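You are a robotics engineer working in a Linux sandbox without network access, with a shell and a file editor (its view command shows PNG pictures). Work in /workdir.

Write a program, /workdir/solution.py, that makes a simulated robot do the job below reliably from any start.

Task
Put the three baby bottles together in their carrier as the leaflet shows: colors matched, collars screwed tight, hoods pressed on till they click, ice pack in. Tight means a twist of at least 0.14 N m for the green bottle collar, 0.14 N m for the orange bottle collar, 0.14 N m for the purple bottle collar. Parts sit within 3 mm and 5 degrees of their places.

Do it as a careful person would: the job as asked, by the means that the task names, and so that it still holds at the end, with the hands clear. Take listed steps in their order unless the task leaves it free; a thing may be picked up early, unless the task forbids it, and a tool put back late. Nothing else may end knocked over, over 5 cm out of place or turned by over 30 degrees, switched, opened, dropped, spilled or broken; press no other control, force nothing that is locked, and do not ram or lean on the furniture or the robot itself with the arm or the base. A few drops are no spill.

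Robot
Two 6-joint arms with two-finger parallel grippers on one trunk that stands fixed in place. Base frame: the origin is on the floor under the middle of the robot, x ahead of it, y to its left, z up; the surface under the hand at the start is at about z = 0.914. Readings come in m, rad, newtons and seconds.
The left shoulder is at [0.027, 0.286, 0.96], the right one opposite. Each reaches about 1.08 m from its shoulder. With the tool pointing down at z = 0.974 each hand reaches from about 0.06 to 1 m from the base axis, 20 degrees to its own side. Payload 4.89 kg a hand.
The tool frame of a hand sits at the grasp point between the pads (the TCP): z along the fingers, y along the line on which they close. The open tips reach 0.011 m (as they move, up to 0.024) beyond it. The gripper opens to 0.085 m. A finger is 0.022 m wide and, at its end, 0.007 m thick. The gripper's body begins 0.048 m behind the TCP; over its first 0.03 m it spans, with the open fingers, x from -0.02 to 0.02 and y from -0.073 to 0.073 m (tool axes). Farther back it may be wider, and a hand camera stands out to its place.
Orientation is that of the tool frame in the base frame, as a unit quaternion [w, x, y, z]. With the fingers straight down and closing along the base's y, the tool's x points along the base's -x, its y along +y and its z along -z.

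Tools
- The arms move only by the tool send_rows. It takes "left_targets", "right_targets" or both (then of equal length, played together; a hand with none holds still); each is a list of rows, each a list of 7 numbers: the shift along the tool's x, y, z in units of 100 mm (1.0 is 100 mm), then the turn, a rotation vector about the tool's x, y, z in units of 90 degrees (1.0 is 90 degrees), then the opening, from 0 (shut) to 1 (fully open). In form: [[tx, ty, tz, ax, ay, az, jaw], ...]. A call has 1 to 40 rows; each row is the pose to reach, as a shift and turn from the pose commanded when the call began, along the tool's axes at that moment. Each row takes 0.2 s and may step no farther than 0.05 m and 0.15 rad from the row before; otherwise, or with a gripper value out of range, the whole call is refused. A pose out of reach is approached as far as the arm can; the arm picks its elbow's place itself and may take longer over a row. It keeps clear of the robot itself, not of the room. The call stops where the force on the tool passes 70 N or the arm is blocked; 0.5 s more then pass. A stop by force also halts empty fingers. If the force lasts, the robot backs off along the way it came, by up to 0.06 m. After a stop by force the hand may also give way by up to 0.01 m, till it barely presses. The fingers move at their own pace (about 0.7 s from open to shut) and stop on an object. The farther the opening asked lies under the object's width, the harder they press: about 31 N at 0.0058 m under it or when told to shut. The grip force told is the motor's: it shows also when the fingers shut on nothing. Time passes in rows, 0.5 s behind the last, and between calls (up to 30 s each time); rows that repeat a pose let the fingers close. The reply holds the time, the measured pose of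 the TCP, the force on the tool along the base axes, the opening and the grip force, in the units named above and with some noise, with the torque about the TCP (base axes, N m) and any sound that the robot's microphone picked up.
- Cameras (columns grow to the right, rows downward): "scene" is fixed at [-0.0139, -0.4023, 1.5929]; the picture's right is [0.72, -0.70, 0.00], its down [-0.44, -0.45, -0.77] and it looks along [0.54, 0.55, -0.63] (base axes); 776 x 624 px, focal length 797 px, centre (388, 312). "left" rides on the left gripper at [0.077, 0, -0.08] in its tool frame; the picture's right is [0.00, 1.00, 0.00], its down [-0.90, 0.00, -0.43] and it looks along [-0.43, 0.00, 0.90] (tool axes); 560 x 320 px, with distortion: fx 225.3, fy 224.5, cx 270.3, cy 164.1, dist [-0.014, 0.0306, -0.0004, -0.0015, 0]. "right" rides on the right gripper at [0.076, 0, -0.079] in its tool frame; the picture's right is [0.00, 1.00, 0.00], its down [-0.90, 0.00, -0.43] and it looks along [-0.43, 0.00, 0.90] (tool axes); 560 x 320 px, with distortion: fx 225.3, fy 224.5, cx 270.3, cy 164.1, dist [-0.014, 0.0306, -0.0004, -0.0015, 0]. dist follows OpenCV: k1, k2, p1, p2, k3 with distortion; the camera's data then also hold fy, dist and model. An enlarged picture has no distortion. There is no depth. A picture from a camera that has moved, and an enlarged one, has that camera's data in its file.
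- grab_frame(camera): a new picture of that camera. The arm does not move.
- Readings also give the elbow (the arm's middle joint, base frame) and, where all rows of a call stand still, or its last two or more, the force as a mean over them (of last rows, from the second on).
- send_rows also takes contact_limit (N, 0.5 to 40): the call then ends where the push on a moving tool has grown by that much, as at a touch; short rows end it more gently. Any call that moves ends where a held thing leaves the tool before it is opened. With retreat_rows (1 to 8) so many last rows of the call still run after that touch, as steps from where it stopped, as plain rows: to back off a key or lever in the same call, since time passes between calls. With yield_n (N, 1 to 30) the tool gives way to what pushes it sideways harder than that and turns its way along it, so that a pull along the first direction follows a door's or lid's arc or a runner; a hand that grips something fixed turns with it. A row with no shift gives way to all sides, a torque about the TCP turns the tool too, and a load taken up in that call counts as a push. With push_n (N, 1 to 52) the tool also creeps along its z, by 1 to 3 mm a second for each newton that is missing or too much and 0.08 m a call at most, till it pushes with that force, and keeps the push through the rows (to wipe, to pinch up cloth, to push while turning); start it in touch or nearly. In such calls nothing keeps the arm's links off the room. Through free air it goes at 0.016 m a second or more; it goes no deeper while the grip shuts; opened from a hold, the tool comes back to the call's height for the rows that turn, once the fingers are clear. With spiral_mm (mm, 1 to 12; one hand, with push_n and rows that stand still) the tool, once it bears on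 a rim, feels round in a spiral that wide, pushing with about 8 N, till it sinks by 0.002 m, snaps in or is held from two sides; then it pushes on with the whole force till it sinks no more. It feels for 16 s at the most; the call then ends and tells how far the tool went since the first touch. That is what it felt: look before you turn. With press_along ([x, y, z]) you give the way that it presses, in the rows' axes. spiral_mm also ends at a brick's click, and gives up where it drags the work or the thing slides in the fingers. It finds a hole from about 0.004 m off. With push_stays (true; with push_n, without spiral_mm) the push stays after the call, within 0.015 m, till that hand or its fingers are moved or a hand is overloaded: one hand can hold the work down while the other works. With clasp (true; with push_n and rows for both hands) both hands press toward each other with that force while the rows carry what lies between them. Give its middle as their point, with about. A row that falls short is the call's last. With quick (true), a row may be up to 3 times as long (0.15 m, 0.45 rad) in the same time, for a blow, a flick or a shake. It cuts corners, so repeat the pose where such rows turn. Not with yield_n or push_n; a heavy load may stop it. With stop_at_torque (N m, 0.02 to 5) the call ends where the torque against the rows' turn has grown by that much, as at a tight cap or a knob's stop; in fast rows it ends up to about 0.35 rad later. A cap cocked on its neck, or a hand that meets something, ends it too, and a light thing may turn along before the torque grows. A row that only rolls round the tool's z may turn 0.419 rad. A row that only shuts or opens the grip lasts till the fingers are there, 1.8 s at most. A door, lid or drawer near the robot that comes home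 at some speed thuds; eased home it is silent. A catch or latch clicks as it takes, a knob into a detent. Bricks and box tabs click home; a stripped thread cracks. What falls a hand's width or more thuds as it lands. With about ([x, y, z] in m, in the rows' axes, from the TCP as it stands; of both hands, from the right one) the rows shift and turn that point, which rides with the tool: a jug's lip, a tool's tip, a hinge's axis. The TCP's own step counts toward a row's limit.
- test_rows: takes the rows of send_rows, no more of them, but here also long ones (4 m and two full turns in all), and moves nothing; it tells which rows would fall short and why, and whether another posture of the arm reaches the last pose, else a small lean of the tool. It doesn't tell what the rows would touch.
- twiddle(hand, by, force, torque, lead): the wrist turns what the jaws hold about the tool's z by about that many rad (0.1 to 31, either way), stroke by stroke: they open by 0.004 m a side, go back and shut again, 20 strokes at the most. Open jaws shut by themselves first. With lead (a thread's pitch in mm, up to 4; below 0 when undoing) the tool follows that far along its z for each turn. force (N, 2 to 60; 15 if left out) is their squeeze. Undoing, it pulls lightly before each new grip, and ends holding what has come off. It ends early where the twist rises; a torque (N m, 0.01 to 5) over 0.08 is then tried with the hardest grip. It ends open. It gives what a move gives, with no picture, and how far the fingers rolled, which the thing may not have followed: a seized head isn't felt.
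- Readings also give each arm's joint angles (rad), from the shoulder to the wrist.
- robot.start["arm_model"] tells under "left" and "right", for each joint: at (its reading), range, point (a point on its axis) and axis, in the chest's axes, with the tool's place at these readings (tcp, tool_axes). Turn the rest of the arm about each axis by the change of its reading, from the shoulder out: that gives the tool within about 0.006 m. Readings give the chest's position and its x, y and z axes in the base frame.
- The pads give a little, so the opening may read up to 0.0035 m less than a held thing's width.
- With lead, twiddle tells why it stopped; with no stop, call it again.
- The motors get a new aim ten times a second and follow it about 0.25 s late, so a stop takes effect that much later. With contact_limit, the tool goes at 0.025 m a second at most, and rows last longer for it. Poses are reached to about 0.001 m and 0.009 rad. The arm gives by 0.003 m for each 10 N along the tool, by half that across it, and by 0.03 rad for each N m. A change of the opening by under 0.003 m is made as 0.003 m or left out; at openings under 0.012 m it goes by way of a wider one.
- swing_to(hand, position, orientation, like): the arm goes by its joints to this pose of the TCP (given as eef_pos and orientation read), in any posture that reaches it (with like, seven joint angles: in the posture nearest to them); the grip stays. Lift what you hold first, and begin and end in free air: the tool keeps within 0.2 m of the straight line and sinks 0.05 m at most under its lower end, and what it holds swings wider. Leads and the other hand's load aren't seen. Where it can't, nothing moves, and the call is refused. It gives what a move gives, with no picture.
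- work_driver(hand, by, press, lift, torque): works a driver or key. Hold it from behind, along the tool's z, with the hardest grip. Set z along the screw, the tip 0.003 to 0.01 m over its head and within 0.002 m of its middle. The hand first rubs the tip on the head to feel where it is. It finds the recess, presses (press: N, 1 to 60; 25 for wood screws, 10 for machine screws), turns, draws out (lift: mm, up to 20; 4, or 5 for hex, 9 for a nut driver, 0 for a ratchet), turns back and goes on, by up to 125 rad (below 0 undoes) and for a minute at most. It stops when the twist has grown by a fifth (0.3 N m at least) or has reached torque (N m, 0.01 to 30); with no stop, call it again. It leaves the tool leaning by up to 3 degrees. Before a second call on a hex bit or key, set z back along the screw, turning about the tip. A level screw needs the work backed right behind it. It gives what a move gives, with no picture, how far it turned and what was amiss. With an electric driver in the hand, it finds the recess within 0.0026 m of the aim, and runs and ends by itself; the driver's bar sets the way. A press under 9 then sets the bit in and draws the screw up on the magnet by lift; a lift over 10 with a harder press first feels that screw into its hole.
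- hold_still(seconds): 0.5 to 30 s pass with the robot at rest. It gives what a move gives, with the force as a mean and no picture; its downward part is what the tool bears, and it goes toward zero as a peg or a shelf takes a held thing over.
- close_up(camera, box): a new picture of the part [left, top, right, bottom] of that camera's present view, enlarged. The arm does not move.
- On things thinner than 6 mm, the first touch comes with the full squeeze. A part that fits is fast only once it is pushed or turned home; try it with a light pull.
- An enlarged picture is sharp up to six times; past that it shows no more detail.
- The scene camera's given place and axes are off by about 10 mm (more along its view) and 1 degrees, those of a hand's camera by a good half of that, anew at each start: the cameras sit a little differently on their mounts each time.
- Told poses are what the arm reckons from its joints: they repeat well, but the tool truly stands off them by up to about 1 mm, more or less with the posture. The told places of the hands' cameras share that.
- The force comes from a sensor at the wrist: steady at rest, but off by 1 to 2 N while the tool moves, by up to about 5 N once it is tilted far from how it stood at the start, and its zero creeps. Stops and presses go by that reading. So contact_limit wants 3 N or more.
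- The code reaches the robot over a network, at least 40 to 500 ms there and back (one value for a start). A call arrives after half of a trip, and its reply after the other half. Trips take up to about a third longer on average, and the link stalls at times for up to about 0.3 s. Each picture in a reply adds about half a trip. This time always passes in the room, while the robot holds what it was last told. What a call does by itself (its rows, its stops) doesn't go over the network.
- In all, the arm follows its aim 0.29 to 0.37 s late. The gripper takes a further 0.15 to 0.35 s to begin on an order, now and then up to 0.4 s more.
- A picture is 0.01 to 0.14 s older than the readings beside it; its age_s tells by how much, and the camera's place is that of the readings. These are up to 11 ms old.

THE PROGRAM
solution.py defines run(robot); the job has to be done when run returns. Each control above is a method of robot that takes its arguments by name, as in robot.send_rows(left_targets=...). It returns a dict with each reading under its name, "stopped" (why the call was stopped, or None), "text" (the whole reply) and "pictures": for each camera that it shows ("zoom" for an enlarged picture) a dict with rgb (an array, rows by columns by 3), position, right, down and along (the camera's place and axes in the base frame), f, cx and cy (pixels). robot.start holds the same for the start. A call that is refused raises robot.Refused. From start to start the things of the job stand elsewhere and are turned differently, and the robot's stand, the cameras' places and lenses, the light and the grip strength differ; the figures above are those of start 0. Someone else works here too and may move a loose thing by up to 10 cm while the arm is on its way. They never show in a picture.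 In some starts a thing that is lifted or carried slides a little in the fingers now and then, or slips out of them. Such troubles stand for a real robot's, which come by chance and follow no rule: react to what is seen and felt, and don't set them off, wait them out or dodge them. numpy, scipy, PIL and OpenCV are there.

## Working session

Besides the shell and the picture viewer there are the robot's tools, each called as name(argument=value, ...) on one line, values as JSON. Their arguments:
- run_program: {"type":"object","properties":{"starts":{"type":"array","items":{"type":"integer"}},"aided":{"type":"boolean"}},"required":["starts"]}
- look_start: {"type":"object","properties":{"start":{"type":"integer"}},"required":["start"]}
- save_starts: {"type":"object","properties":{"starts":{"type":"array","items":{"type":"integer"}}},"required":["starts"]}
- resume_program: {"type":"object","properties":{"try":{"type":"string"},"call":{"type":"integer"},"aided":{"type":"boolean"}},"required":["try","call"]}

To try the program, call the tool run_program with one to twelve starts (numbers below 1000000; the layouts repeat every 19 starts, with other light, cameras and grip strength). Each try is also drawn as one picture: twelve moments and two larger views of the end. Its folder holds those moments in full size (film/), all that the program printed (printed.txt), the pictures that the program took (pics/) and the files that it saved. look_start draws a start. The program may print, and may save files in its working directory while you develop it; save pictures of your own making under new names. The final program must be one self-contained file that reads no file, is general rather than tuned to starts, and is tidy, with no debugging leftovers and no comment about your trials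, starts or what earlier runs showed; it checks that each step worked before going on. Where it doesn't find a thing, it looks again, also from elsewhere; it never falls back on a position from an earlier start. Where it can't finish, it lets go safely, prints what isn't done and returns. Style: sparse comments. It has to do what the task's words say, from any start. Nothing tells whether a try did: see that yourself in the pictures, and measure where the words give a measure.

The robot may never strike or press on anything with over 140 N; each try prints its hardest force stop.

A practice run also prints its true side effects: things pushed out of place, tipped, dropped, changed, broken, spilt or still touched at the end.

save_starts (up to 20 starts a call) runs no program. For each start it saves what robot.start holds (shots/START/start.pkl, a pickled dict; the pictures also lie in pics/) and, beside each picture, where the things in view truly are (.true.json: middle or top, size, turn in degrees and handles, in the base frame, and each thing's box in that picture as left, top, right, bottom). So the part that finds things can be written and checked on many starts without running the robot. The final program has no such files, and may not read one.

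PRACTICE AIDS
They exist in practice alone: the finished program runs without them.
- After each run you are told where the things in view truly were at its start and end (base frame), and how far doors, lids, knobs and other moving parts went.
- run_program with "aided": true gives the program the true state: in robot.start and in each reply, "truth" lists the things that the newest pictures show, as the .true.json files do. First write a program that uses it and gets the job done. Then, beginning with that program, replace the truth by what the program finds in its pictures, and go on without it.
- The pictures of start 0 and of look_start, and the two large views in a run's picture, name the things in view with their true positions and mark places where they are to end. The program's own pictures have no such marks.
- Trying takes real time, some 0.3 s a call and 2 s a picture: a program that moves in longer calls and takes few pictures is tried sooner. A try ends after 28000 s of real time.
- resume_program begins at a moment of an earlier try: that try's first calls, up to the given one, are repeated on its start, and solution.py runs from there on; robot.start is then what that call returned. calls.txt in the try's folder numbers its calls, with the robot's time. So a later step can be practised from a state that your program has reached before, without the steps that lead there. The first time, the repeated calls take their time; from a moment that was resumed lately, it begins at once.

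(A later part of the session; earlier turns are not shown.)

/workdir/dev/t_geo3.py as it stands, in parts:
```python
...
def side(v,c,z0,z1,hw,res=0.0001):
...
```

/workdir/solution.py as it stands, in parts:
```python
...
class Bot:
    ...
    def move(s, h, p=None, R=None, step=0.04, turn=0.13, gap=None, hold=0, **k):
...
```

View /workdir/view/m.png

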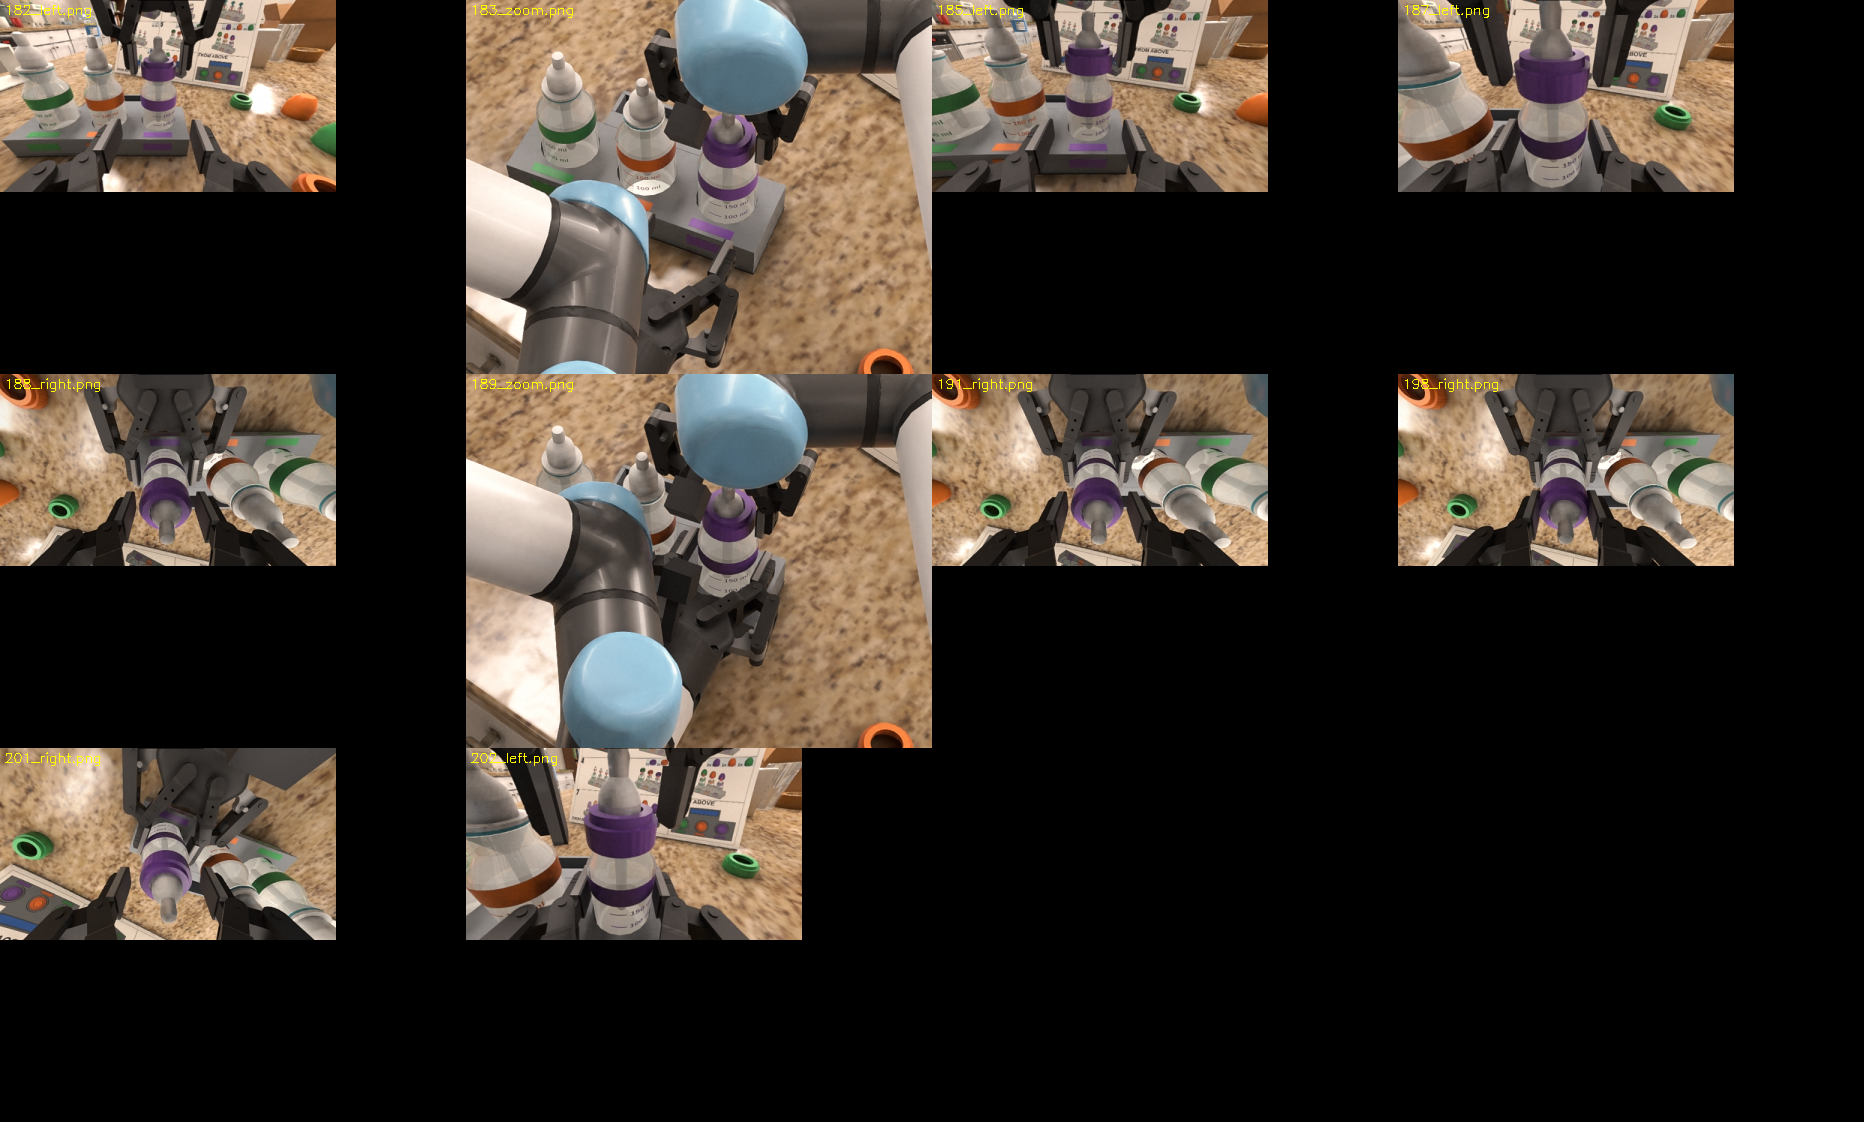

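```bash
cd /workdir; mkdir -p src; cat > src/a_head.py <<'E'
"""Assemble three baby bottles in their carrier and put the ice pack in."""
from dataclasses import dataclass

import cv2
import numpy as np
from scipy.optimize import least_squares
from scipy.spatial.transform import Rotation

TABLE = 0.914
UP = np.array([0.0, 0.0, 1.0])
COLOURS = ("green", "orange", "purple")


class Trouble(Exception):
    """A step did not work."""


def turn(vector):
    return Rotation.from_rotvec(vector).as_matrix()


def turn_between(first, second):
    """The rotation vector, in the outer axes, that takes one frame to another."""
    return Rotation.from_matrix(second @ first.T).as_rotvec()


def norm(vector):
    return np.linalg.norm(vector, axis=-1)


def unit(vector):
    return vector / np.maximum(norm(vector), 1e-9)[..., None]


def wrap(angle, period=2 * np.pi):
    return (angle + period / 2) % period - period / 2


def at_height(point, z):
    return np.array([point[0], point[1], z])


def down(yaw=0.0, pitch=0.0, roll=0.0):
    """Tool pointing down; pitch swings the fingers away from the camera's side."""
    return turn(yaw * UP) @ np.diag([-1.0, 1.0, -1.0]) @ turn([roll, -pitch, 0.0])


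def level(yaw, dip):
    """Tool pointing along yaw with its camera on top."""
    return down(yaw + np.pi, dip - np.pi / 2)


E
cat > src/c_arm.py <<'E'
class Chain:
    """Kinematics of one arm."""

    USED = [0, 1, 3, 4, 5, 6]

    def __init__(self, start, side):
        model = start["arm_model"][side]
        axes, origin = np.array(start["chest axes"]), np.array(start["chest position"])
        self.home = np.array(model["at"])[self.USED]
        self.limits = np.array(model["range"])[self.USED]
        self.points = np.array(model["point"])[self.USED] @ axes + origin
        self.axes = unit(np.array(model["axis"])[self.USED] @ axes)
        self.tcp = np.array(model["tcp"]) @ axes + origin
        self.tool = Rotation.from_matrix((np.array(model["tool_axes"]) @ axes).T).as_matrix()

    def forward(self, joints):
        rot, shift, points, axes = np.eye(3), np.zeros(3), [], []
        for point, axis, step in zip(self.points, self.axes, turn(self.axes * (joints - self.home)[:, None])):
            points.append(rot @ point + shift)
            axes.append(rot @ axis)
            rot = rot @ step
            shift = points[-1] - rot @ point
        return rot @ self.tcp + shift, rot @ self.tool, np.array(points), np.array(axes)

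    def solve(self, pos, rot, joints=None):
        """Joint angles for a pose, well inside their ranges, or None."""
        joints = np.array(self.home if joints is None else joints, float)
        for _ in range(30):
            at, facing, points, axes = self.forward(joints)
            error = np.r_[pos - at, 0.3 * turn_between(facing, rot)]
            if np.abs(error).max() < 3e-4:
                inside = np.all((joints > self.limits[:, 0] + 0.05) & (joints < self.limits[:, 1] - 0.05))
                return joints if inside and joints[2] > 0.25 else None
            jacobian = np.c_[np.cross(axes, at - points), 0.3 * axes].T
            step = jacobian.T @ np.linalg.solve(jacobian @ jacobian.T + 1e-5 * np.eye(6), error)
            joints += step * min(1, 0.5 / np.abs(step).max())
        return None


class Rig:
    """The robot and its latest readings."""

    def __init__(self, robot):
        self.robot = robot
        self.now = robot.start

    def call(self, name, **arguments):
        try:
            reply = getattr(self.robot, name)(**arguments)
        except self.robot.Refused as refusal:
            raise Trouble(f"{name} was refused: {refusal}")
        if "left_eef_pos" in reply:
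            self.now = reply
        return reply


class Arm:
    def __init__(self, rig, side):
        self.rig, self.side = rig, side
        self.sign = 1 if side == "left" else -1
        self.chain = Chain(rig.robot.start, side)
        self.opening = 0.085
        self.mount = np.zeros(6)

    def read(self, name):
        return np.array(self.rig.now[f"{self.side}_{name}"], float)

    @property
    def pos(self):
        return self.read("eef_pos")

    @property
    def rot(self):
        return Rotation.from_quat(np.roll(self.read("orientation"), -1)).as_matrix()

    @property
    def gap(self):
        return float(self.read("finger_gap"))

    @property
    def joints(self):
        return self.read("joint angles")[Chain.USED]

    def rows(self, steps, control="send_rows", **options):
        """Play steps of (shift in m, turn in rad), given in the tool's axes."""
        jaw = min(1.0, self.opening / 0.085)
        rows = [[*np.divide(step[:3], 0.1), *np.divide(step[3:], np.pi / 2), jaw] for step in steps]
        return self.rig.call(control, **{self.side + "_targets": np.array(rows).tolist()}, **options)

    def go(self, pos=None, rot=None, step=0.04, rest=0, **options):
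        """Move straight to a pose; True if nothing stopped the move."""
        pos = self.pos if pos is None else pos
        rot = self.rot if rot is None else rot
        for _ in range(4):
            shift, spin = (pos - self.pos) @ self.rot, turn_between(self.rot, rot) @ self.rot
            count = int(max(1, np.ceil(norm(shift) / step), np.ceil(norm(spin) / 0.14)))
            shares = np.minimum(np.arange(1, count + rest + 1) / count, 1)[:40]
            if self.rows(np.outer(shares, np.r_[shift, spin]), **options)["stopped"]:
                return False
            if shares[-1] == 1:
                break
        return True

    def settle(self, pos, rot):
        for _ in range(3):
            self.go(pos, rot, step=0.025, rest=1)
            if norm(self.pos - pos) < 0.0005 and norm(turn_between(self.rot, rot)) < 0.005:
                break

    def feel(self, pos, rot=None, limit=5):
        """Move gently to a pose; True if something was touched on the way."""
        return not self.go(pos, rot, step=0.004, contact_limit=limit)

    def grip(self, opening):
        self.opening = opening
        self.rows(np.zeros((2, 6)))

    def roll(self, angle, rate=0.4, **options):
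        count = int(np.ceil(abs(angle) / rate))
        return self.rows([[0, 0, 0, 0, 0, angle * (i + 1) / count] for i in range(count)], **options)

    def swing(self, pos, rot, joints):
        self.rig.call("swing_to", hand=self.side, position=pos.tolist(), like=np.insert(joints, 2, 0).tolist(),
                      orientation=np.roll(Rotation.from_matrix(rot).as_quat(), 1).tolist())
        if norm(self.pos - pos) > 0.02:
            raise Trouble("the arm did not get round")

    def reaches(self, pos, rot):
        return self.chain.solve(pos, rot) is not None

    def lean(self, pos, rot):
        """The orientation, leaned outward as far as it takes to reach pos."""
        axis = np.cross(unit(at_height(pos - self.chain.points[0], 0)), UP)
        for angle in np.arange(0, 0.5, 0.05):
            if self.reaches(pos, turn(angle * axis) @ rot):
                return turn(angle * axis) @ rot
        return rot

    def travel(self, pos, rot, height):
        """Rise to a height, cross over and come down to pos."""
        height = max(height, pos[2])
        if self.pos[2] < height - 0.005:
            top = at_height(self.pos, height)
            self.go(top, self.lean(top, self.rot), step=0.03)
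        over = at_height(pos, height)
        if not self.go(over, self.lean(over, rot)) or norm(self.pos - over) > 0.02:
            raise Trouble("the way was blocked")
        self.go(pos, self.lean(pos, rot), step=0.03, rest=1)

    def park(self):
        spot = np.array([0.36, 0.43 if self.side == "left" else -0.3, 1.25])
        if norm(self.pos - spot) > 0.02:
            self.travel(spot, down(), 1.25) if self.pos[2] < 1.1 else self.go(spot, down())


E
cat > dev/x1.py <<'E'
import pickle, time
KIND = dict(bottle=dict(grip=.081, open=.075, loose=.064, width=.051, seat=.920, entry=.950, carry=1.05, look=.07),
            vent=dict(grip=.1125, open=.04, loose=.04, width=.015, seat=.945, entry=1.03, carry=1.058, look=.055),
            nipple=dict(grip=.028, open=.05, loose=.05, width=.0245, seat=1.032, entry=1.044, carry=1.09, look=.07),
            collar=dict(grip=.023, open=.06, loose=.058, width=.044, seat=1.025, entry=1.073, carry=1.088, look=.07),
            hood=dict(grip=.025, open=.06, loose=.06, width=.043, seat=1.0364, entry=1.073, carry=1.095, look=.075))
class Job:
    def __init__(s, robot):
        s.rig=Rig(robot); s.L=Arm(s.rig,'left'); s.R=Arm(s.rig,'right'); s.log=[]; s.T=list(robot.start['truth']); s.seen=s.T
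        for c in ('left','right','scene'): s.log.append(dict(tag='start',cam=c,pic=robot.start['pictures'][c],now={k:v for k,v in robot.start.items() if k not in('pictures','truth')},truth=robot.start['truth']))
        call=s.rig.call
        def spy(name,**k):
            r=call(name,**k)
            if 'left_eef_pos' in r:
                ex=[l for l in r['text'].split('\n') if l and not l.startswith(('left_','right_','chest','t:','left j','right j','stopped'))]
                if ex or (r['stopped'] and 'changed by as much' not in r['stopped']): print('     !',r['t'],name,r['stopped'],ex)
            return r
        s.rig.call=spy
    def snap(s,a,tag):
        cam=a if isinstance(a,str) else a.side
        r=s.rig.call('grab_frame',camera=cam); s.seen=r['truth']
        s.log.append(dict(tag=tag,cam=cam,pic=r['pictures'][cam],now={k:v for k,v in s.rig.now.items() if k not in('pictures','truth')},truth=r['truth']))
        for t in s.seen:
            same=[u for u in s.T if u['name']==t['name']]
            n=3 if ('vent' in t['name'] or 'nipple' in t['name']) else 1
            d=[norm(np.subtract(u['centre'],t['centre'])) for u in same]
            if len(same)>=n or (d and min(d)<0.01):
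                u=same[int(np.argmin(d))]
                if min(d)>0.004 and t['centre'][2]<0.98 and tag.split()[0] in('survey','look','pre','lost') and n==1: print('     moved',tag,t['name'],u['centre'],'->',t['centre'],t['yaw'],t['tilt'])
                if n==1: s.T[[id(x) for x in s.T].index(id(u))]=t
            else: s.T.append(t)
    def say(s,a,tag): print(f"{s.rig.now['t']:6.1f}",tag,a.side,a.pos,'gap',a.gap,a.read('grasp_force'),'F',a.read('ft_force'))
    def get(s,name): return [t for t in s.T if all(w in t['name'] for w in name.split())]
    def frame(s):
        c=s.get('carrier')[0]; y=np.radians(c['yaw']); ex=np.array([np.cos(y),np.sin(y),0]); return np.array(c['centre']),ex,np.cross(UP,ex),y+np.pi/2
    def well(s,colour):
        c,ex,ey,yaw=s.frame(); w=c+ex*.078*(COLOURS.index(colour)-1)-ey*.016
        b=s.get(colour+' travel')[0]
        if norm((b['centre']-w)[:2])<.003 and b['centre'][2]<.98: w=(w+b['centre'])/2
        return w,yaw
    def use(s,a):
        (s.R if a is s.L else s.L).park(); return a
    def survey(s):
        for a,c in ((s.R,np.array([.5,-.06,0])),(s.L,np.array([.52,.35,0]))):
            s.use(a)
            for d,y,p,r in (((0,0,1.24),0,0,0),((.02,.03,1.2),1.4,0,0),((-.04,-.09,1.18),.2,0,-.35),((.02,-.02,1.21),-1.4,0,0),((-.02,.06,1.19),-.2,-.15,.35)):
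                a.go(c+d,down(y,p,r),rest=1); s.snap(a,'survey')
    def near(s,name,p):
        c=[t for t in s.seen if all(w in t['name'] for w in name.split()) and not(t['centre'][2]>.99 and s.oncarrier(t))]
        return min(c,key=lambda t:norm(np.subtract(t['centre'],p)[:2])) if c else None
    def oncarrier(s,t): return min(norm((s.well(c)[0]-t['centre'])[:2]) for c in COLOURS)<.006
    def pick(s,a,kind,name,t):
        K=KIND[kind]; tag=kind+' '+name
        for attempt in range(4):
            p=at_height(t['centre'],t['foot_top_z'][0]+K['grip']); a.opening=K['open']
            R=down(np.clip(np.arctan2(*(p-a.chain.points[0])[1::-1]),-.3,.3))
            if kind=='nipple' and p[1]>0: R=down(s.frame()[3]+(1.2 if p[0]>.45 else 0))
            a.travel(p+UP*K['look'],R,1.12); s.snap(a,'look '+tag)
            u=s.near(name,p)
            if u is None: s.snap('scene','lost '+tag); u=s.near(name,p)
            if u is None or u['tilt']>10: print('cannot pick',u); return False
            if norm((u['centre']-p)[:2])>.004: print('     was moved',name,p,u['centre']); t=u; continue
            a.go(p+UP*.035,R,step=.025)
            if a.feel(p,R): s.say(a,'touched on the way'); s.snap(a,'touch '+tag); continue
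            s.snap(a,'pre '+tag); u=s.near(name,p)
            if u is None or norm((u['centre']-p)[:2])>.004: print('     was moved late',name,p,u); t=u or t; a.go(p+UP*K['look']); continue
            a.grip(0); s.say(a,'grip '+tag); s.snap(a,'held '+tag)
            if abs(a.gap-K['width'])<.005: return True
            a.grip(K['open'])
        return False
    def bring(s,a,kind,name,colour,t):
        K=KIND[kind]; tag=kind+' '+name+' '+colour
        for attempt in range(3):
            if not s.pick(a,kind,name,t): return False
            w,yaw=s.well(colour); R=down(yaw)
            top=at_height(a.pos,K['carry']+K['grip']); ok=a.go(top,a.lean(top,a.rot),step=.025)
            if ok:
                over=at_height(w,top[2]); ok=a.go(over,a.lean(over,R),rest=1)
            if ok:
                hover=at_height(w,K['entry']+K['grip']+.012); ok=a.go(hover,a.lean(hover,R),step=.025,rest=1)
            if not ok or a.gap<K['width']-.005:
                s.say(a,'LOST '+tag); s.snap(a,'lost '+tag); s.rig.call('hold_still',seconds=2); a.go(at_height(a.pos,max(a.pos[2],1.15))); s.snap('scene','lost '+tag); s.snap(a,'lost '+tag)
                t=s.near(name,a.pos); print('   now',t)
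                if t is None: return False
                continue
            s.snap(a,'hover '+tag); u=min([x for x in s.seen if all(k in x['name'] for k in name.split())],key=lambda x:norm(x['centre']-a.pos))
            w2,yaw=s.well(colour); off=a.pos-at_height(u['centre'],u['foot_top_z'][0]); print('     in hand',(off*1e3).round(1),'tilt',u['tilt'],'well moved',((w2-w)*1e3).round(1))
            if norm(off[:2])<.0015 or u['tilt']<8 and abs(a.rot[2,2])<.9995: off[:2]=0
            R=down(yaw); hover=at_height(w2,K['entry']+.004)+off; a.settle(hover,a.lean(hover,R))
            seat=at_height(w2,K['seat'])+off
            if not a.reaches(hover,R): a.feel(seat+UP*.012,a.lean(seat+UP*.012,R))
            a.feel(seat-UP*.006,R); print('     contact dz',round((a.pos[2]-seat[2])*1e3,1))
            if a.pos[2]-seat[2]>.004:
                s.snap(a,'stuck '+tag); r=a.rows(np.zeros((3,6)),push_n=8,spiral_mm=4); a.feel(at_height(a.pos,seat[2]-.006)); print('     spiral dz',round((a.pos[2]-seat[2])*1e3,1))
            if kind=='collar': s.run_down(a,R)
            a.grip(K['loose']); s.snap(a,'down '+tag)
            top=at_height(a.pos,max(1.105,a.pos[2]+.055)); a.go(top,a.lean(top,a.rot),step=.03,rest=1); s.snap(a,'after '+tag)
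            print('     ',[(x['name'],x['centre'],x['tilt']) for x in s.seen if kind in x['name'] and norm((x['centre']-w2)[:2])<.02][-1:])
            if kind=='hood': s.press(a,w2,R)
            return True
    def run_down(s,a,R):
        sg=1 if a.side=='right' else -1
        z=[a.pos[2]]
        for i in range(3):
            q=a.joints[5]*sg
            a.roll(2.8-q,rate=.3,push_n=9); z.append((a.pos[2],float(a.read('wrist_torque')[2])))
            a.grip(.058); a.roll(-5.6 if i<2 else q0-2.8) if i else (a.roll(-5.6))
            if i==0: q0=q
            if i<2: a.grip(0)
        print('     run down',z)
    def press(s,a,w,R):
        a.grip(0); top=at_height(w,1.1); a.feel(top,a.lean(top+UP*.01,R),limit=4); z=a.pos[2]
        for f in (20,35,50):
            r=a.rows(np.zeros((8,6)),push_n=f)
            if 'snap' in r['text'] or 'click' in r['text']: break
        print('     pressed',f,z,a.pos[2]); top=a.pos+UP*.02; a.go(top,a.lean(top,R))
    def tighten(s):
        H,Tn=s.L,s.R; Tn.park(); first=True
        for c in COLOURS:
            w,yaw=s.well(c); best=None
            for skew in (0,.1,-.1):
                R=level(yaw+skew,.1); low=at_height(w,.98)-.008*R[:,2]; high=low+UP*.16
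                q=H.chain.solve(low,R,[.4,0,2.2,.6,-2,0]); q2=None if q is None else H.chain.solve(high,R,q)
                if q2 is not None:
                    sc=min(abs(np.sin(q[4])),abs(np.sin(q2[4])),.6)-.3*abs(skew)
                    if best is None or sc>best[0]: best=(sc,R,low,high,q2,skew)
            sc,R,low,high,q2,skew=best; print('holder',c,skew,round(sc,2),q2.round(2))
            H.opening=.064
            if first:
                H.go(np.array([.42,.3,1.25]),down()); H.swing(high+UP*.05,R,q2); first=False
            H.go(high,R,rest=1); s.snap(H,'holdlook '+c)
            H.go(low+UP*.07,R,step=.02); 
            if H.feel(low,R,limit=8): s.say(H,'holder touched')
            H.grip(0); s.say(H,'hold'); s.snap(H,'holding '+c)
            Rt=down(yaw+1.3); Tn.opening=.06; p=at_height(w,1.043)
            Tn.travel(p+UP*.062,Rt,1.12); s.snap(Tn,'turnlook '+c)
            Tn.go(p+UP*.025,Tn.lean(p+UP*.025,Rt),step=.02); Tn.feel(p,Rt); s.say(Tn,'at collar')
            print('    ',[Tn.rows([[0,0,0,0,0,x]],control='test_rows')['text'][:90] for x in (.8,-.8)])
            for i in range(3):
                r=s.rig.call('twiddle',hand=Tn.side,by=6,force=15,torque=.22,lead=3)
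                if r['stopped']: break
            Tn.grip(0); tq=[float(Tn.read('wrist_torque')[2])]
            for i in range(10):
                Tn.roll(.012); tq.append(float(Tn.read('wrist_torque')[2]))
                if tq[-1]>.3 or min(tq[-2:])>.2: break
            print('     torques',tq,Tn.pos); Tn.grip(.06); s.snap(H,'tight '+c); print('     ',[(x['name'],x['centre'],x['tilt']) for x in s.seen if c in x['name']])
            Tn.travel(np.array([.45,-.14,1.15]),down(.6),1.115); H.grip(.064); H.go(high,R,step=.02)
        H.go(high+UP*.05,R); H.swing(np.array([.42,.3,1.25]),down(),H.chain.home)
    def ice(s):
        a=s.use(s.L); lean=.32
        for attempt in range(3):
            t=s.get('ice')[0]; y=np.radians(t['yaw']); R=down(y,lean); e=np.array([np.cos(y),np.sin(y),0])
            tip=at_height(t['centre'],.989-.02)-e*.008; p=tip-R[:,2]*.024; a.opening=.036
            a.travel(p+UP*.08-e*.03,down(y),1.13); s.snap(a,'look ice'); u=s.get('ice')[0]
            if norm(np.subtract(u['centre'],t['centre']))>.004: continue
            a.go(p+UP*.035,R,step=.025); s.snap(a,'near ice')
            if a.feel(p,R): s.say(a,'touched on the way')
            s.snap(a,'pre ice'); a.grip(0); s.say(a,'grip ice'); s.snap(a,'held ice')
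            c,ex,ey,yaw=s.frame(); goal=at_height(c+ey*.047,.989-.02+.005)-ex*.008; R=down(yaw-np.pi/2,lean); goal=goal-R[:,2]*.024
            ok=a.go(a.pos+UP*.18,step=.025) and a.go(goal+UP*.175,R) and a.go(goal+UP*.1,R,step=.025,rest=1)
            s.say(a,'over'); s.snap(a,'hover ice'); u=s.get('ice')[0]; print('    ',u,goal)
            if not ok or a.gap<.012: s.say(a,'LOST ice'); s.snap('scene','lost ice'); print(s.get('ice')); continue
            a.feel(goal+UP*.04,R); s.snap(a,'hover2 ice'); a.feel(goal-UP*.01,R); s.say(a,'ice down'); print('     dz',a.pos[2]-goal[2]); s.snap('scene','down ice')
            a.grip(.03); a.feel(a.pos+UP*.06); a.go(a.pos+UP*.06); s.snap(a,'after ice'); print('    ',s.get('ice'),s.get('carrier')); return
    def all(s):
        s.survey(); vents=sorted(s.get('vent'),key=lambda t:t['centre'][0]); nip=sorted(s.get('nipple'),key=lambda t:-t['centre'][1])
        for c in COLOURS: s.bring(s.use(s.L),'bottle',c+' travel',c,s.get(c+' travel')[0])
        for c,t in zip(COLOURS,vents): s.bring(s.use(s.L),'vent','vent',c,t)
        for c,t in zip(COLOURS,nip): s.bring(s.use(s.R),'nipple','nipple',c,t)
        for c in COLOURS: s.bring(s.use(s.R),'collar',c+' collar',c,s.get(c+' collar')[0])
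        s.tighten()
        for c in COLOURS: s.bring(s.use(s.R),'hood',c+' hood',c,s.get(c+' hood')[0])
        s.ice(); s.L.park(); s.snap('scene','end')
def run(robot):
    j=Job(robot); t=time.time()
    try: j.all()
    except Exception as e:
        import traceback; print(traceback.format_exc())
    pickle.dump(j.log,open('log.pkl','wb')); print('real',time.time()-t)
E
cat src/a_head.py src/c_arm.py dev/x1.py > solution.py; python -c "
import solution as S, numpy as np, sys
sys.path.insert(0,'dev'); import kin
print(S.level(.3,.1)-kin.level(.3,.1)); print(S.down(0,.3)[:,2], S.down(0,0,.3)[:,2])
import pickle
st=pickle.load(open('shots/0/start.pkl','rb'))
for h in ('left','right'):
  K=S.Chain(st,h); print(K.home, K.solve(K.tcp,S.down(-.5)), K.solve(K.tcp,S.down(0)@S.turn([0,0,.5])))
"
```

```text
[[0. 0. 0.]
 [0. 0. 0.]
 [0. 0. 0.]]
[ 0.29552021  0.         -0.95533649] [ 0.         -0.29552021 -0.95533649]
[ 0.23998 -0.14888  1.48964  1.33971  1.57062  0.24086] [ 0.24036945 -0.14928704  1.49021219  1.340765    1.57112757 -0.25914   ] [ 0.24036945 -0.14928704  1.49021219  1.340765    1.57112757 -0.25914   ]
[ 0.23265 -0.15307  1.47533  1.32174  1.57027  0.2323 ] [ 0.23284137 -0.15349637  1.47587082  1.32256765  1.57062839  0.7323    ] [ 0.23284137 -0.15349637  1.47587082  1.32256765  1.57062839  0.7323    ]
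```

run_program(starts=[3,12], aided=true)

```text
start 3: the program ran to its end; ended at 763 s after 433 calls; force stops 0; side effects: none; picture: runs/013_start3/film.png
truly, at the start (base frame, m): bottle carrier middle [0.506, 0.194, 0.932], turned -112.0 degrees; green travel bottle middle [0.526, 0.387, 0.969], turned -91.0 degrees; vent tube middle [0.616, 0.494, 0.977], turned -100.0 degrees; bottle nipple middle [0.453, -0.022, 0.934], turned -117.0 degrees; orange travel bottle middle [0.672, 0.367, 0.969], turned -70.0 degrees; vent tube middle [0.67, 0.484, 0.977], turned -100.0 degrees; bottle nipple middle [0.536, -0.04, 0.934], turned -63.0 degrees; purple travel bottle middle [0.444, 0.403, 0.969], turned -125.0 degrees; vent tube middle [0.725, 0.475, 0.977], turned -100.0 degrees; bottle nipple middle [0.626, -0.027, 0.934], turned -94.0 degrees; ice pack middle [0.476, 0.522, 0.951], turned -121.0 degrees; green bottle collar middle [0.646, -0.09, 0.924], turned -83.0 degrees; green bottle hood middle [0.512, -0.217, 0.937], turned -107.0 degrees; orange bottle collar middle [0.41, -0.117, 0.924], turned -83.0 degrees; orange bottle hood middle [0.665, -0.206, 0.937], turned -101.0 degrees; purple bottle collar middle [0.522, -0.134, 0.924], turned -101.0 degrees
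truly, at the end (base frame, m): bottle carrier middle [0.506, 0.194, 0.932], turned -112.0 degrees; green travel bottle middle [0.519, 0.273, 0.975], turned -137.0 degrees; vent tube middle [0.518, 0.273, 0.994], turned -161.0 degrees; orange travel bottle middle [0.49, 0.201, 0.975], turned -121.0 degrees; vent tube middle [0.49, 0.2, 0.994], turned -161.0 degrees; bottle nipple middle [0.461, 0.129, 1.052], turned -147.0 degrees; purple travel bottle middle [0.461, 0.129, 0.975], turned 179.0 degrees; vent tube middle [0.461, 0.129, 0.994], turned -161.0 degrees; bottle nipple middle [0.49, 0.2, 1.052], turned -167.0 degrees; ice pack middle [0.476, 0.522, 0.951], turned -121.0 degrees; green bottle collar middle [0.519, 0.273, 1.03], turned -153.0 degrees; green bottle hood middle [0.519, 0.273, 1.058], turned -146.0 degrees; orange bottle collar middle [0.49, 0.201, 1.03], turned -157.0 degrees; orange bottle hood middle [0.49, 0.201, 1.058], turned -140.0 degrees; purple bottle collar middle [0.461, 0.129, 1.03], turned -170.0 degrees; purple bottle hood middle [0.329, -0.079, 0.937], turned -91.0 degrees
h', 'every row is in reach']
     ! 552.0 twiddle the twist at the wrist rose to the torque asked for ['fingers rolled: 0.279', 'strokes: 2']
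     torques [-0.01, 0.02, 0.03, 0.01, 0.15, 0.46] [0.5202 0.2723 1.0432]
      [('green travel bottle', [0.52, 0.273, 0.975], 0), ('green bottle collar', [0.52, 0.273, 1.03], 0), ('green bottle hood', [0.512, -0.217, 0.937], 0)]
holder orange 0 0.6 [-0.04 -0.43  2.21  0.1  -1.15 -0.04]
 583.2 hold left [0.484  0.2035 0.9811] gap 0.0513 26.4 F [-3.  -2.4  0.4]
 591.6 at collar right [0.4909 0.2005 1.0423] gap 0.0598 0.1 F [ 0.3 -0.2  1. ]
     ['every row is in reach', 'every row is in reach']
     ! 606.7 twiddle the twist at the wrist rose to the torque asked for ['fingers rolled: 0.017', 'strokes: 2']
     torques [0.01, 0.11, 0.36] [0.4909 0.2    1.0428]
      [('orange travel bottle', [0.49, 0.201, 0.975], 0), ('orange bottle collar', [0.49, 0.201, 1.03], 0), ('orange bottle hood', [0.665, -0.206, 0.937], 0)]
holder purple 0 0.6 [ 0.32 -0.35  2.17  0.14 -1.51 -0.01]
 634.3 hold left [0.4539 0.1317 0.981 ] gap 0.0513 26.6 F [-2.4 -2.2 -0.1]
 642.5 at collar right [0.4612 0.1285 1.0431] gap 0.0598 0.1 F [-0.1  0.   0.6]
     ['every row is in reach', 'every row is in reach']
     ! 656.2 twiddle the twist at the wrist rose to the torque asked for ['fingers rolled: 0.0', 'strokes: 2']
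     torques [-0.01, 0.18, 0.24, 0.24] [0.4614 0.1285 1.0435]
      [('purple travel bottle', [0.461, 0.129, 0.975], 0), ('purple bottle collar', [0.461, 0.129, 1.03], 0)]
 692.0 grip hood green hood right [ 0.5125 -0.2173  0.9396] gap 0.0415 26.7 F [-0.3 -0.1  3.4]
     in hand [ 0.7 -1.3 27.4] tilt 3 well moved [0. 0. 0.]
     contact dz -2.2
      [('green bottle hood', [0.518, 0.273, 1.059], 0)]
     ! 722.3 send_rows None ['heard: snap']
     pressed 35 1.1062 1.1037
 738.1 grip hood orange hood right [ 0.665  -0.2063  0.939 ] gap 0.0415 26.7 F [ 0.2 -0.1  0.4]
     in hand [ 0.4 -0.9 25.7] tilt 0 well moved [0. 0. 0.]
     contact dz -1.3
      [('orange bottle hood', [0.49, 0.201, 1.059], 0)]
     ! 761.5 send_rows None ['heard: snap']
     pressed 20 1.1061 1.1039
Traceback (most recent call last):
  File "solution.py", line 383, in run
    try: j.all()
         ~~~~~^^
  File "solution.py", line 379, in all
    for c in COLOURS: s.bring(s.use(s.R),'hood',c+' hood',c,s.get(c+' hood')[0])
                                                            ~~~~~~~~~~~~~~~~^^^
IndexError: list index out of range

real 1186.5803112983704

start 12: the program ran to its end; ended at 726 s after 451 calls; force stops 1, the hardest at 70 N; side effects: tb hood purple is still touched; picture: runs/013_start12/film.png
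truly, at the start (base frame, m): bottle carrier middle [0.567, 0.202, 0.932], turned -80.0 degrees; green travel bottle middle [0.537, 0.398, 0.969], turned -90.0 degrees; vent tube middle [0.509, 0.486, 0.977], turned -92.0 degrees; bottle nipple middle [0.406, -0.005, 0.934], turned -54.0 degrees; orange travel bottle middle [0.698, 0.385, 0.969], turned -102.0 degrees; vent tube middle [0.564, 0.484, 0.977], turned -92.0 degrees; bottle nipple middle [0.542, -0.001, 0.934], turned -88.0 degrees; purple travel bottle middle [0.43, 0.313, 0.969], turned -105.0 degrees; vent tube middle [0.619, 0.482, 0.977], turned -92.0 degrees; bottle nipple middle [0.597, 0.008, 0.934], turned -85.0 degrees; ice pack middle [0.405, 0.544, 0.951], turned -78.0 degrees; green bottle collar middle [0.627, -0.118, 0.924], turned -102.0 degrees; green bottle hood middle [0.538, -0.179, 0.937], turned -113.0 degrees; orange bottle collar middle [0.34, -0.054, 0.924], turned -100.0 degrees; orange bottle hood middle [0.65, -0.206, 0.937], turned -83.0 degrees; purple bottle collar middle [0.556, -0.081, 0.924], turned -87.0 degrees
truly, at the end (base frame, m): bottle carrier middle [0.528, 0.236, 0.932], turned -166.0 degrees; green travel bottle middle [0.601, 0.271, 0.975], turned 94.0 degrees; vent tube middle [0.6, 0.271, 0.994], turned 82.0 degrees; bottle nipple middle [0.448, 0.235, 1.052], turned -168.0 degrees; orange travel bottle middle [0.678, 0.18, 0.969], turned 78.0 degrees; vent tube middle [0.517, -0.072, 0.926], turned 58.0 degrees; purple travel bottle middle [0.448, 0.235, 0.975], turned -179.0 degrees; vent tube middle [0.448, 0.235, 0.994], turned 164.0 degrees; ice pack middle [0.405, 0.544, 0.951], turned -78.0 degrees; green bottle collar middle [0.601, 0.271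, 1.03], turned 82.0 degrees; green bottle hood middle [0.601, 0.271, 1.058], turned 152.0 degrees; orange bottle collar middle [0.52, 0.25, 0.93], turned 41.0 degrees; orange bottle hood middle [0.529, 0.261, 0.959], turned 169.0 degrees; purple bottle collar middle [0.448, 0.235, 1.03], turned 163.0 degrees; purple bottle hood middle [0.448, 0.234, 1.108], turned 155.0 degrees; vent drying stand middle [0.565, 0.485, 0.963], turned -92.0 degrees
send_rows None ['hardest press of base, trunk or arm so far: 75 N', 'stops so far: 3, the hardest at 70 N']
     ! 699.4 send_rows None ['hardest press of base, trunk or arm so far: 75 N', 'stops so far: 3, the hardest at 70 N']
     ! 701.9 send_rows None ['hardest press of base, trunk or arm so far: 75 N', 'stops so far: 3, the hardest at 70 N']
     ! 704.3 send_rows None ['hardest press of base, trunk or arm so far: 75 N', 'stops so far: 3, the hardest at 70 N']
     pressed 50 1.1008 1.0053
     ! 705.3 send_rows None ['hardest press of base, trunk or arm so far: 75 N', 'stops so far: 3, the hardest at 70 N']
     ! 707.0 send_rows None ['hardest press of base, trunk or arm so far: 75 N', 'stops so far: 3, the hardest at 70 N']
     ! 710.2 send_rows None ['hardest press of base, trunk or arm so far: 75 N', 'stops so far: 3, the hardest at 70 N']
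     ! 712.0 send_rows None ['hardest press of base, trunk or arm so far: 75 N', 'stops so far: 3, the hardest at 70 N']
     ! 713.4 send_rows None ['hardest press of base, trunk or arm so far: 75 N', 'stops so far: 3, the hardest at 70 N']
     ! 716.1 send_rows None ['hardest press of base, trunk or arm so far: 75 N', 'stops so far: 3, the hardest at 70 N']
     ! 718.6 send_rows None ['hardest press of base, trunk or arm so far: 75 N', 'stops so far: 3, the hardest at 70 N']
 718.6 grip hood purple hood right [ 0.4444 -0.1781  0.9392] gap 0.0404 38.8 F [-0.4  0.1  0.8]
     ! 721.2 send_rows None ['hardest press of base, trunk or arm so far: 75 N', 'stops so far: 3, the hardest at 70 N']
     ! 724.7 send_rows None ['hardest press of base, trunk or arm so far: 75 N', 'stops so far: 3, the hardest at 70 N']
     ! 725.9 send_rows None ['hardest press of base, trunk or arm so far: 75 N', 'stops so far: 3, the hardest at 70 N']
Traceback (most recent call last):
  File "solution.py", line 383, in run
    try: j.all()
         ~~~~~^^
  File "solution.py", line 379, in all
    for c in COLOURS: s.bring(s.use(s.R),'hood',c+' hood',c,s.get(c+' hood')[0])
                      ~~~~~~~^^^^^^^^^^^^^^^^^^^^^^^^^^^^^^^^^^^^^^^^^^^^^^^^^^^
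  File "solution.py", line 293, in bring
    s.snap(a,'hover '+tag); u=min([x for x in s.seen if all(k in x['name'] for k in name.split())],key=lambda x:norm(x['centre']-a.pos))
                              ~~~^^^^^^^^^^^^^^^^^^^^^^^^^^^^^^^^^^^^^^^^^^^^^^^^^^^^^^^^^^^^^^^^^^^^^^^^^^^^^^^^^^^^^^^^^^^^^^^^^^^^^^^
ValueError: min() iterable argument is empty

real 1102.409726858139
```

```bash
cd /workdir; grep -v "hardest press" runs/013_start12/printed.txt | cut -c1-330 | head -70; grep -n "hardest press" runs/013_start12/printed.txt | head -3 | cut -c1-400; du -sh runs/013*; df -h . | tail -1
```

```text
  44.8 grip bottle green travel left [0.5367 0.3979 0.9952] gap 0.052 41.1 F [-0.2 -0.2  0.1]
     in hand [ 0.1  0.4 81.4] tilt 0 well moved [0. 0. 0.]
     contact dz -0.2
      [('green travel bottle', [0.538, 0.275, 0.975], 0)]
  73.1 grip bottle orange travel left [0.6985 0.3844 0.9958] gap 0.0512 41.7 F [0.  0.1 2.5]
     ! 75.3 send_rows None ['heard: thud']
     ! 75.9 send_rows stopped in row 1 (left hand): the held thing left the tool; the commanded pose is now the measured one []
  75.9 LOST bottle orange travel orange left [0.6967 0.382  1.1306] gap 0.0 12.2 F [-0.5 -0.1 -0.6]
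     moved lost bottle orange travel orange orange travel bottle [0.698, 0.384, 0.969] -> [0.651, 0.243, 0.971] 62.0 174
     moved lost bottle orange travel orange orange travel bottle [0.651, 0.243, 0.971] -> [0.649, 0.248, 0.969] 65.0 180
   now {'name': 'orange travel bottle', 'centre': [0.649, 0.248, 0.969], 'size': [0.052, 0.052, 0.11], 'yaw': 65.0, 'tilt': 180, 'foot_top_z': [0.914, 1.024]}
cannot pick {'name': 'orange travel bottle', 'centre': [0.649, 0.248, 0.969], 'size': [0.052, 0.052, 0.11], 'yaw': 65.0, 'tilt': 180, 'foot_top_z': [0.914, 1.024]}
  94.9 grip bottle purple travel left [0.4303 0.3132 0.995 ] gap 0.052 41.6 F [-0.9  0.2  1. ]
     in hand [ 0.2  0.2 81.8] tilt 0 well moved [0. 0. 0.]
     contact dz -0.6
      [('purple travel bottle', [0.565, 0.122, 0.975], 0)]
 123.7 grip vent vent left [0.5093 0.4856 1.0405] gap 0.0149 41.6 F [-0.2  0.3  0.6]
     in hand [  0.8   0.  112.7] tilt 0 well moved [0. 0. 0.]
     contact dz -0.4
      [('vent tube', [0.538, 0.276, 0.994], 0)]
 149.9 grip vent vent left [0.5646 0.4846 1.0406] gap 0.0149 42.4 F [-0.5  0.   0.3]
     in hand [  1.1   0.3 112.8] tilt 0 well moved [0. 0. 0.]
     contact dz -6.0
      []
 177.3 grip vent vent left [0.6197 0.4823 1.0407] gap 0.0149 41.1 F [-0.5  0.2  0.3]
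     in hand [ 7.000e-01 -1.000e-01  1.129e+02] tilt 0 well moved [0. 0. 0.]
     contact dz -0.2
      [('vent tube', [0.564, 0.122, 0.994], 0)]
 208.7 grip nipple nipple right [0.5965 0.0074 0.9412] gap 0.0248 41.8 F [-0.2  0.6  0.6]
     in hand [-0.2 -0.6 27.9] tilt 3 well moved [0. 0. 0.]
     contact dz -1.3
      [('bottle nipple', [0.539, 0.276, 1.052], 0)]
 237.6 grip nipple nipple right [ 0.5424 -0.0013  0.942 ] gap 0.024 42.2 F [-0.7  0.3  0.4]
     in hand [ 0.2 -0.2 27.9] tilt 0 well moved [0. 0. 0.]
     contact dz -5.7
     ! 251.9 send_rows None ['heard: thud']
      [('bottle nipple', [0.551, 0.2, 0.94], 0)]
 265.1 grip nipple nipple right [ 0.4055 -0.0053  0.942 ] gap 0.0244 41.5 F [0.2 0.5 0.7]
     in hand [ 0.3 -0.4 28.5] tilt 0 well moved [0. 0. 0.]
     contact dz -0.7
      [('bottle nipple', [0.565, 0.122, 1.052], 0)]
 291.2 grip collar green collar right [ 0.6268 -0.1179  0.9375] gap 0.0448 41.6 F [-0.3  0.4  0.5]
     in hand [-0.8 -1.  25.9] tilt 6 well moved [0. 0. 0.]
     contact dz -2.2
     run down [np.float64(1.0487), (np.float64(1.0475), 0.06), (np.float64(1.0398), 0.03), (np.float64(1.0326), 0.13)]
      [('green bottle collar', [0.537, 0.276, 1.03], 0)]
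 355.7 grip collar orange collar right [ 0.3403 -0.0543  0.9367] gap 0.0448 42.2 F [-0.4  0.5  0.4]
     in hand [ 1.   0.  23.4] tilt 0 well moved [0. 0. 0.]
     contact dz -5.4
     run down [np.float64(1.043), (np.float64(1.0148), 0.03), (np.float64(0.9843), 0.02), (np.float64(0.9628), 0.62)]
      []
 419.6 grip collar purple collar right [ 0.556  -0.0811  0.9367] gap 0.0436 41.0 F [-0.3  0.4  0.4]
     in hand [-0.4  0.1 23.1] tilt 0 well moved [0. 0. 0.]
     contact dz 0.0
     run down [np.float64(1.0481), (np.float64(1.0477), 0.04), (np.float64(1.0414), 0.06), (np.float64(1.0339), 0.05)]
      [('purple bottle collar', [0.449, 0.235, 1.03], 0)]
holder green -0.1 0.3 [-0.45  0.23  1.64  0.6   0.34  0.29]
 480.9 holder touched left [0.6003 0.2801 1.0364] gap 0.0643 0.1 F [-4.6  1.7 -0.8]
     ! 483.6 send_rows stopped in row 2 (left hand): the force on the tool passed its limit at 70 N (the readings are from after the stop); the commanded pose is now the measured one ['stops so far: 1, the hardest at 70 N']
 483.6 hold left [0.6    0.281  1.0364] gap 0.0432 40.6 F [-6.5 -2.1  8.5]
     ! 487.8 send_rows None ['stops so far: 1, the hardest at 70 N']
     ! 489.1 send_rows None ['stops so far: 1, the hardest at 70 N']
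     ! 490.5 send_rows None ['stops so far: 1, the hardest at 70 N']
     ! 492.4 send_rows None ['right hand out of reach, approached as far as the arm can: row 5 (row 5: joint 3 at its end (1 is at the shoulder); short by 0.004 m and 0.035 rad)', 'stops so far: 1, the hardest at 70 N']
 492.4 at collar right [0.6    0.2703 1.0529] gap 0.0584 0.0 F [ 0.2  0.4 -0.4]
     ['every row is in reach', 'every row is in reach']
     ! 506.3 twiddle the twist at the wrist rose to the torque asked for ['stops so far: 1, the hardest at 70 N', 'fingers rolled: 0.0', 'strokes: 2']
     ! 508.8 send_rows None ['stops so far: 1, the hardest at 70 N']
     ! 509.8 send_rows None ['stops so far: 1, the hardest at 70 N']
     ! 510.9 send_rows None ['stops so far: 1, the hardest at 70 N']
82:     ! 529.4 send_rows stopped in row 10 (left hand): the arm was blocked (hand on something outside); the commanded pose is now the measured one ['the left wrist leant on something, up to 77 N', 'hardest press of base, trunk or arm so far: 75 N', 'stops so far: 2, the hardest at 70 N']
84:     ! 531.7 send_rows None ['hardest press of base, trunk or arm so far: 75 N', 'stops so far: 2, the hardest at 70 N']
86:     ! 534.7 send_rows None ['hardest press of base, trunk or arm so far: 75 N', 'stops so far: 2, the hardest at 70 N']
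94M	runs/013_start12
90M	runs/013_start3
/dev/vda        252G  1.8G   80G   3% /
```

```bash
cd /workdir; cut -c1-230 runs/013_start3/printed.txt | head -62
```

```text
  48.9 grip bottle green travel left [0.5261 0.3877 0.9953] gap 0.052 26.7 F [-0.5  0.3  1.4]
     in hand [-0.2 -0.3 81.8] tilt 0 well moved [0. 0. 0.]
     contact dz -0.7
      [('green travel bottle', [0.52, 0.272, 0.975], 0)]
  79.6 grip bottle orange travel left [0.6722 0.3666 0.9946] gap 0.0517 26.9 F [-0.3 -0.2  0.5]
     in hand [-0.2 -0.6 80.2] tilt 0 well moved [0. 0. 0.]
     contact dz 0.7
      [('orange travel bottle', [0.491, 0.201, 0.975], 0)]
 108.8 grip bottle purple travel left [0.4442 0.4027 0.9952] gap 0.052 26.9 F [-0.9  0.4  1.3]
     in hand [ 0.6 -0.8 82. ] tilt 0 well moved [0. 0. 0.]
     contact dz -0.7
      [('purple travel bottle', [0.461, 0.128, 0.975], 0)]
 140.1 grip vent vent left [0.6163 0.4942 1.0404] gap 0.0153 26.4 F [0.3 0.3 0.8]
     in hand [ -0.3   0.2 111.8] tilt 0 well moved [0. 0. 0.]
     contact dz 0.5
      [('vent tube', [0.521, 0.273, 0.994], 0)]
 170.4 grip vent vent left [0.6703 0.4842 1.0404] gap 0.015 26.7 F [-0.4 -0.5  1.2]
     in hand [-7.000e-01  1.000e-01  1.127e+02] tilt 0 well moved [0. 0. 0.]
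     contact dz 0.0
      [('vent tube', [0.492, 0.2, 0.994], 0)]
 203.2 grip vent vent left [0.725  0.4752 1.0398] gap 0.015 26.6 F [-0.1 -0.6  1. ]
     in hand [-6.000e-01  1.000e-01  1.121e+02] tilt 1 well moved [0. 0. 0.]
     contact dz -0.1
      [('vent tube', [0.462, 0.128, 0.994], 0)]
 239.5 grip nipple nipple right [ 0.452  -0.0223  0.9422] gap 0.0248 27.1 F [ 0.1 -0.4  0.3]
     in hand [-0.3 -0.1 28.1] tilt 0 well moved [0. 0. 0.]
     contact dz -0.6
      [('bottle nipple', [0.521, 0.272, 1.052], 0)]
 269.4 grip nipple nipple right [ 0.6259 -0.0269  0.942 ] gap 0.0248 26.9 F [0.  0.  0.8]
     in hand [ 0.1  0.  27.7] tilt 0 well moved [0. 0. 0.]
     contact dz 0.1
      [('bottle nipple', [0.491, 0.2, 1.052], 0)]
 298.8 grip nipple nipple right [ 0.536  -0.0402  0.9423] gap 0.0245 27.0 F [-0.1  0.3  0.2]
     in hand [ 0.1 -0.8 28.9] tilt 1 well moved [0. 0. 0.]
     contact dz -1.1
      [('bottle nipple', [0.461, 0.128, 1.052], 0)]
 326.7 grip collar green collar right [ 0.6457 -0.0894  0.9368] gap 0.0439 26.4 F [0.  0.  0.3]
     in hand [-0.7 -0.8 24.2] tilt 3 well moved [0. 0. 0.]
     contact dz -0.9
     run down [np.float64(1.0483), (np.float64(1.0473), 0.03), (np.float64(1.0401), 0.03), (np.float64(1.0334), 0.08)]
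      [('green bottle collar', [0.519, 0.273, 1.03], 0)]
 392.8 grip collar orange collar right [ 0.4097 -0.1165  0.9371] gap 0.0439 26.8 F [-0.2  0.2  0.7]
     in hand [-0.1  0.  23.7] tilt 0 well moved [0. 0. 0.]
     contact dz 0.0
     run down [np.float64(1.0487), (np.float64(1.0477), 0.02), (np.float64(1.0408), 0.02), (np.float64(1.0337), 0.08)]
      [('orange bottle collar', [0.491, 0.201, 1.03], 0)]
 456.8 grip collar purple collar right [ 0.522  -0.1343  0.9385] gap 0.0449 26.3 F [-0.1  0.3  0.5]
     in hand [ 0.9 -0.9 23.8] tilt 0 well moved [0. 0. 0.]
     contact dz 0.7
     run down [np.float64(1.0495), (np.float64(1.0488), 0.02), (np.float64(1.0422), 0.03), (np.float64(1.0353), 0.1)]
      [('purple bottle collar', [0.461, 0.13, 1.03], 0)]
holder green 0 0.6 [-0.37 -0.43  2.21  0.08 -0.82 -0.09]
 526.7 hold left [0.5124 0.2758 0.981 ] gap 0.0517 26.8 F [-3.1 -1.9  0.9]
 536.8 at collar right [0.5198 0.2726 1.0428] gap 0.0612 0.1 F [-0.3  0.4  0.3]
     ['every row is in reach', 'every row is in reach']
     ! 552.0 twiddle the twist at the wrist rose to the torque asked for ['fingers rolled: 0.279', 'strokes: 2']
     torques [-0.01, 0.02, 0.03, 0.01, 0.15, 0.46] [0.5202 0.2723 1.0432]
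      [('green travel bottle', [0.52, 0.273, 0.975], 0), ('green bottle collar', [0.52, 0.273, 1.03], 0), ('green bottle hood', [0.512, -0.217, 0.937], 0)]
holder orange 0 0.6 [-0.04 -0.43  2.21  0.1  -1.15 -0.04]
 583.2 hold left [0.484  0.2035 0.9811] gap 0.0513 26.4 F [-3.  -2.4  0.4]
 591.6 at collar right [0.4909 0.2005 1.0423] gap 0.0598 0.1 F [ 0.3 -0.2  1. ]
     ['every row is in reach', 'every row is in reach']
```

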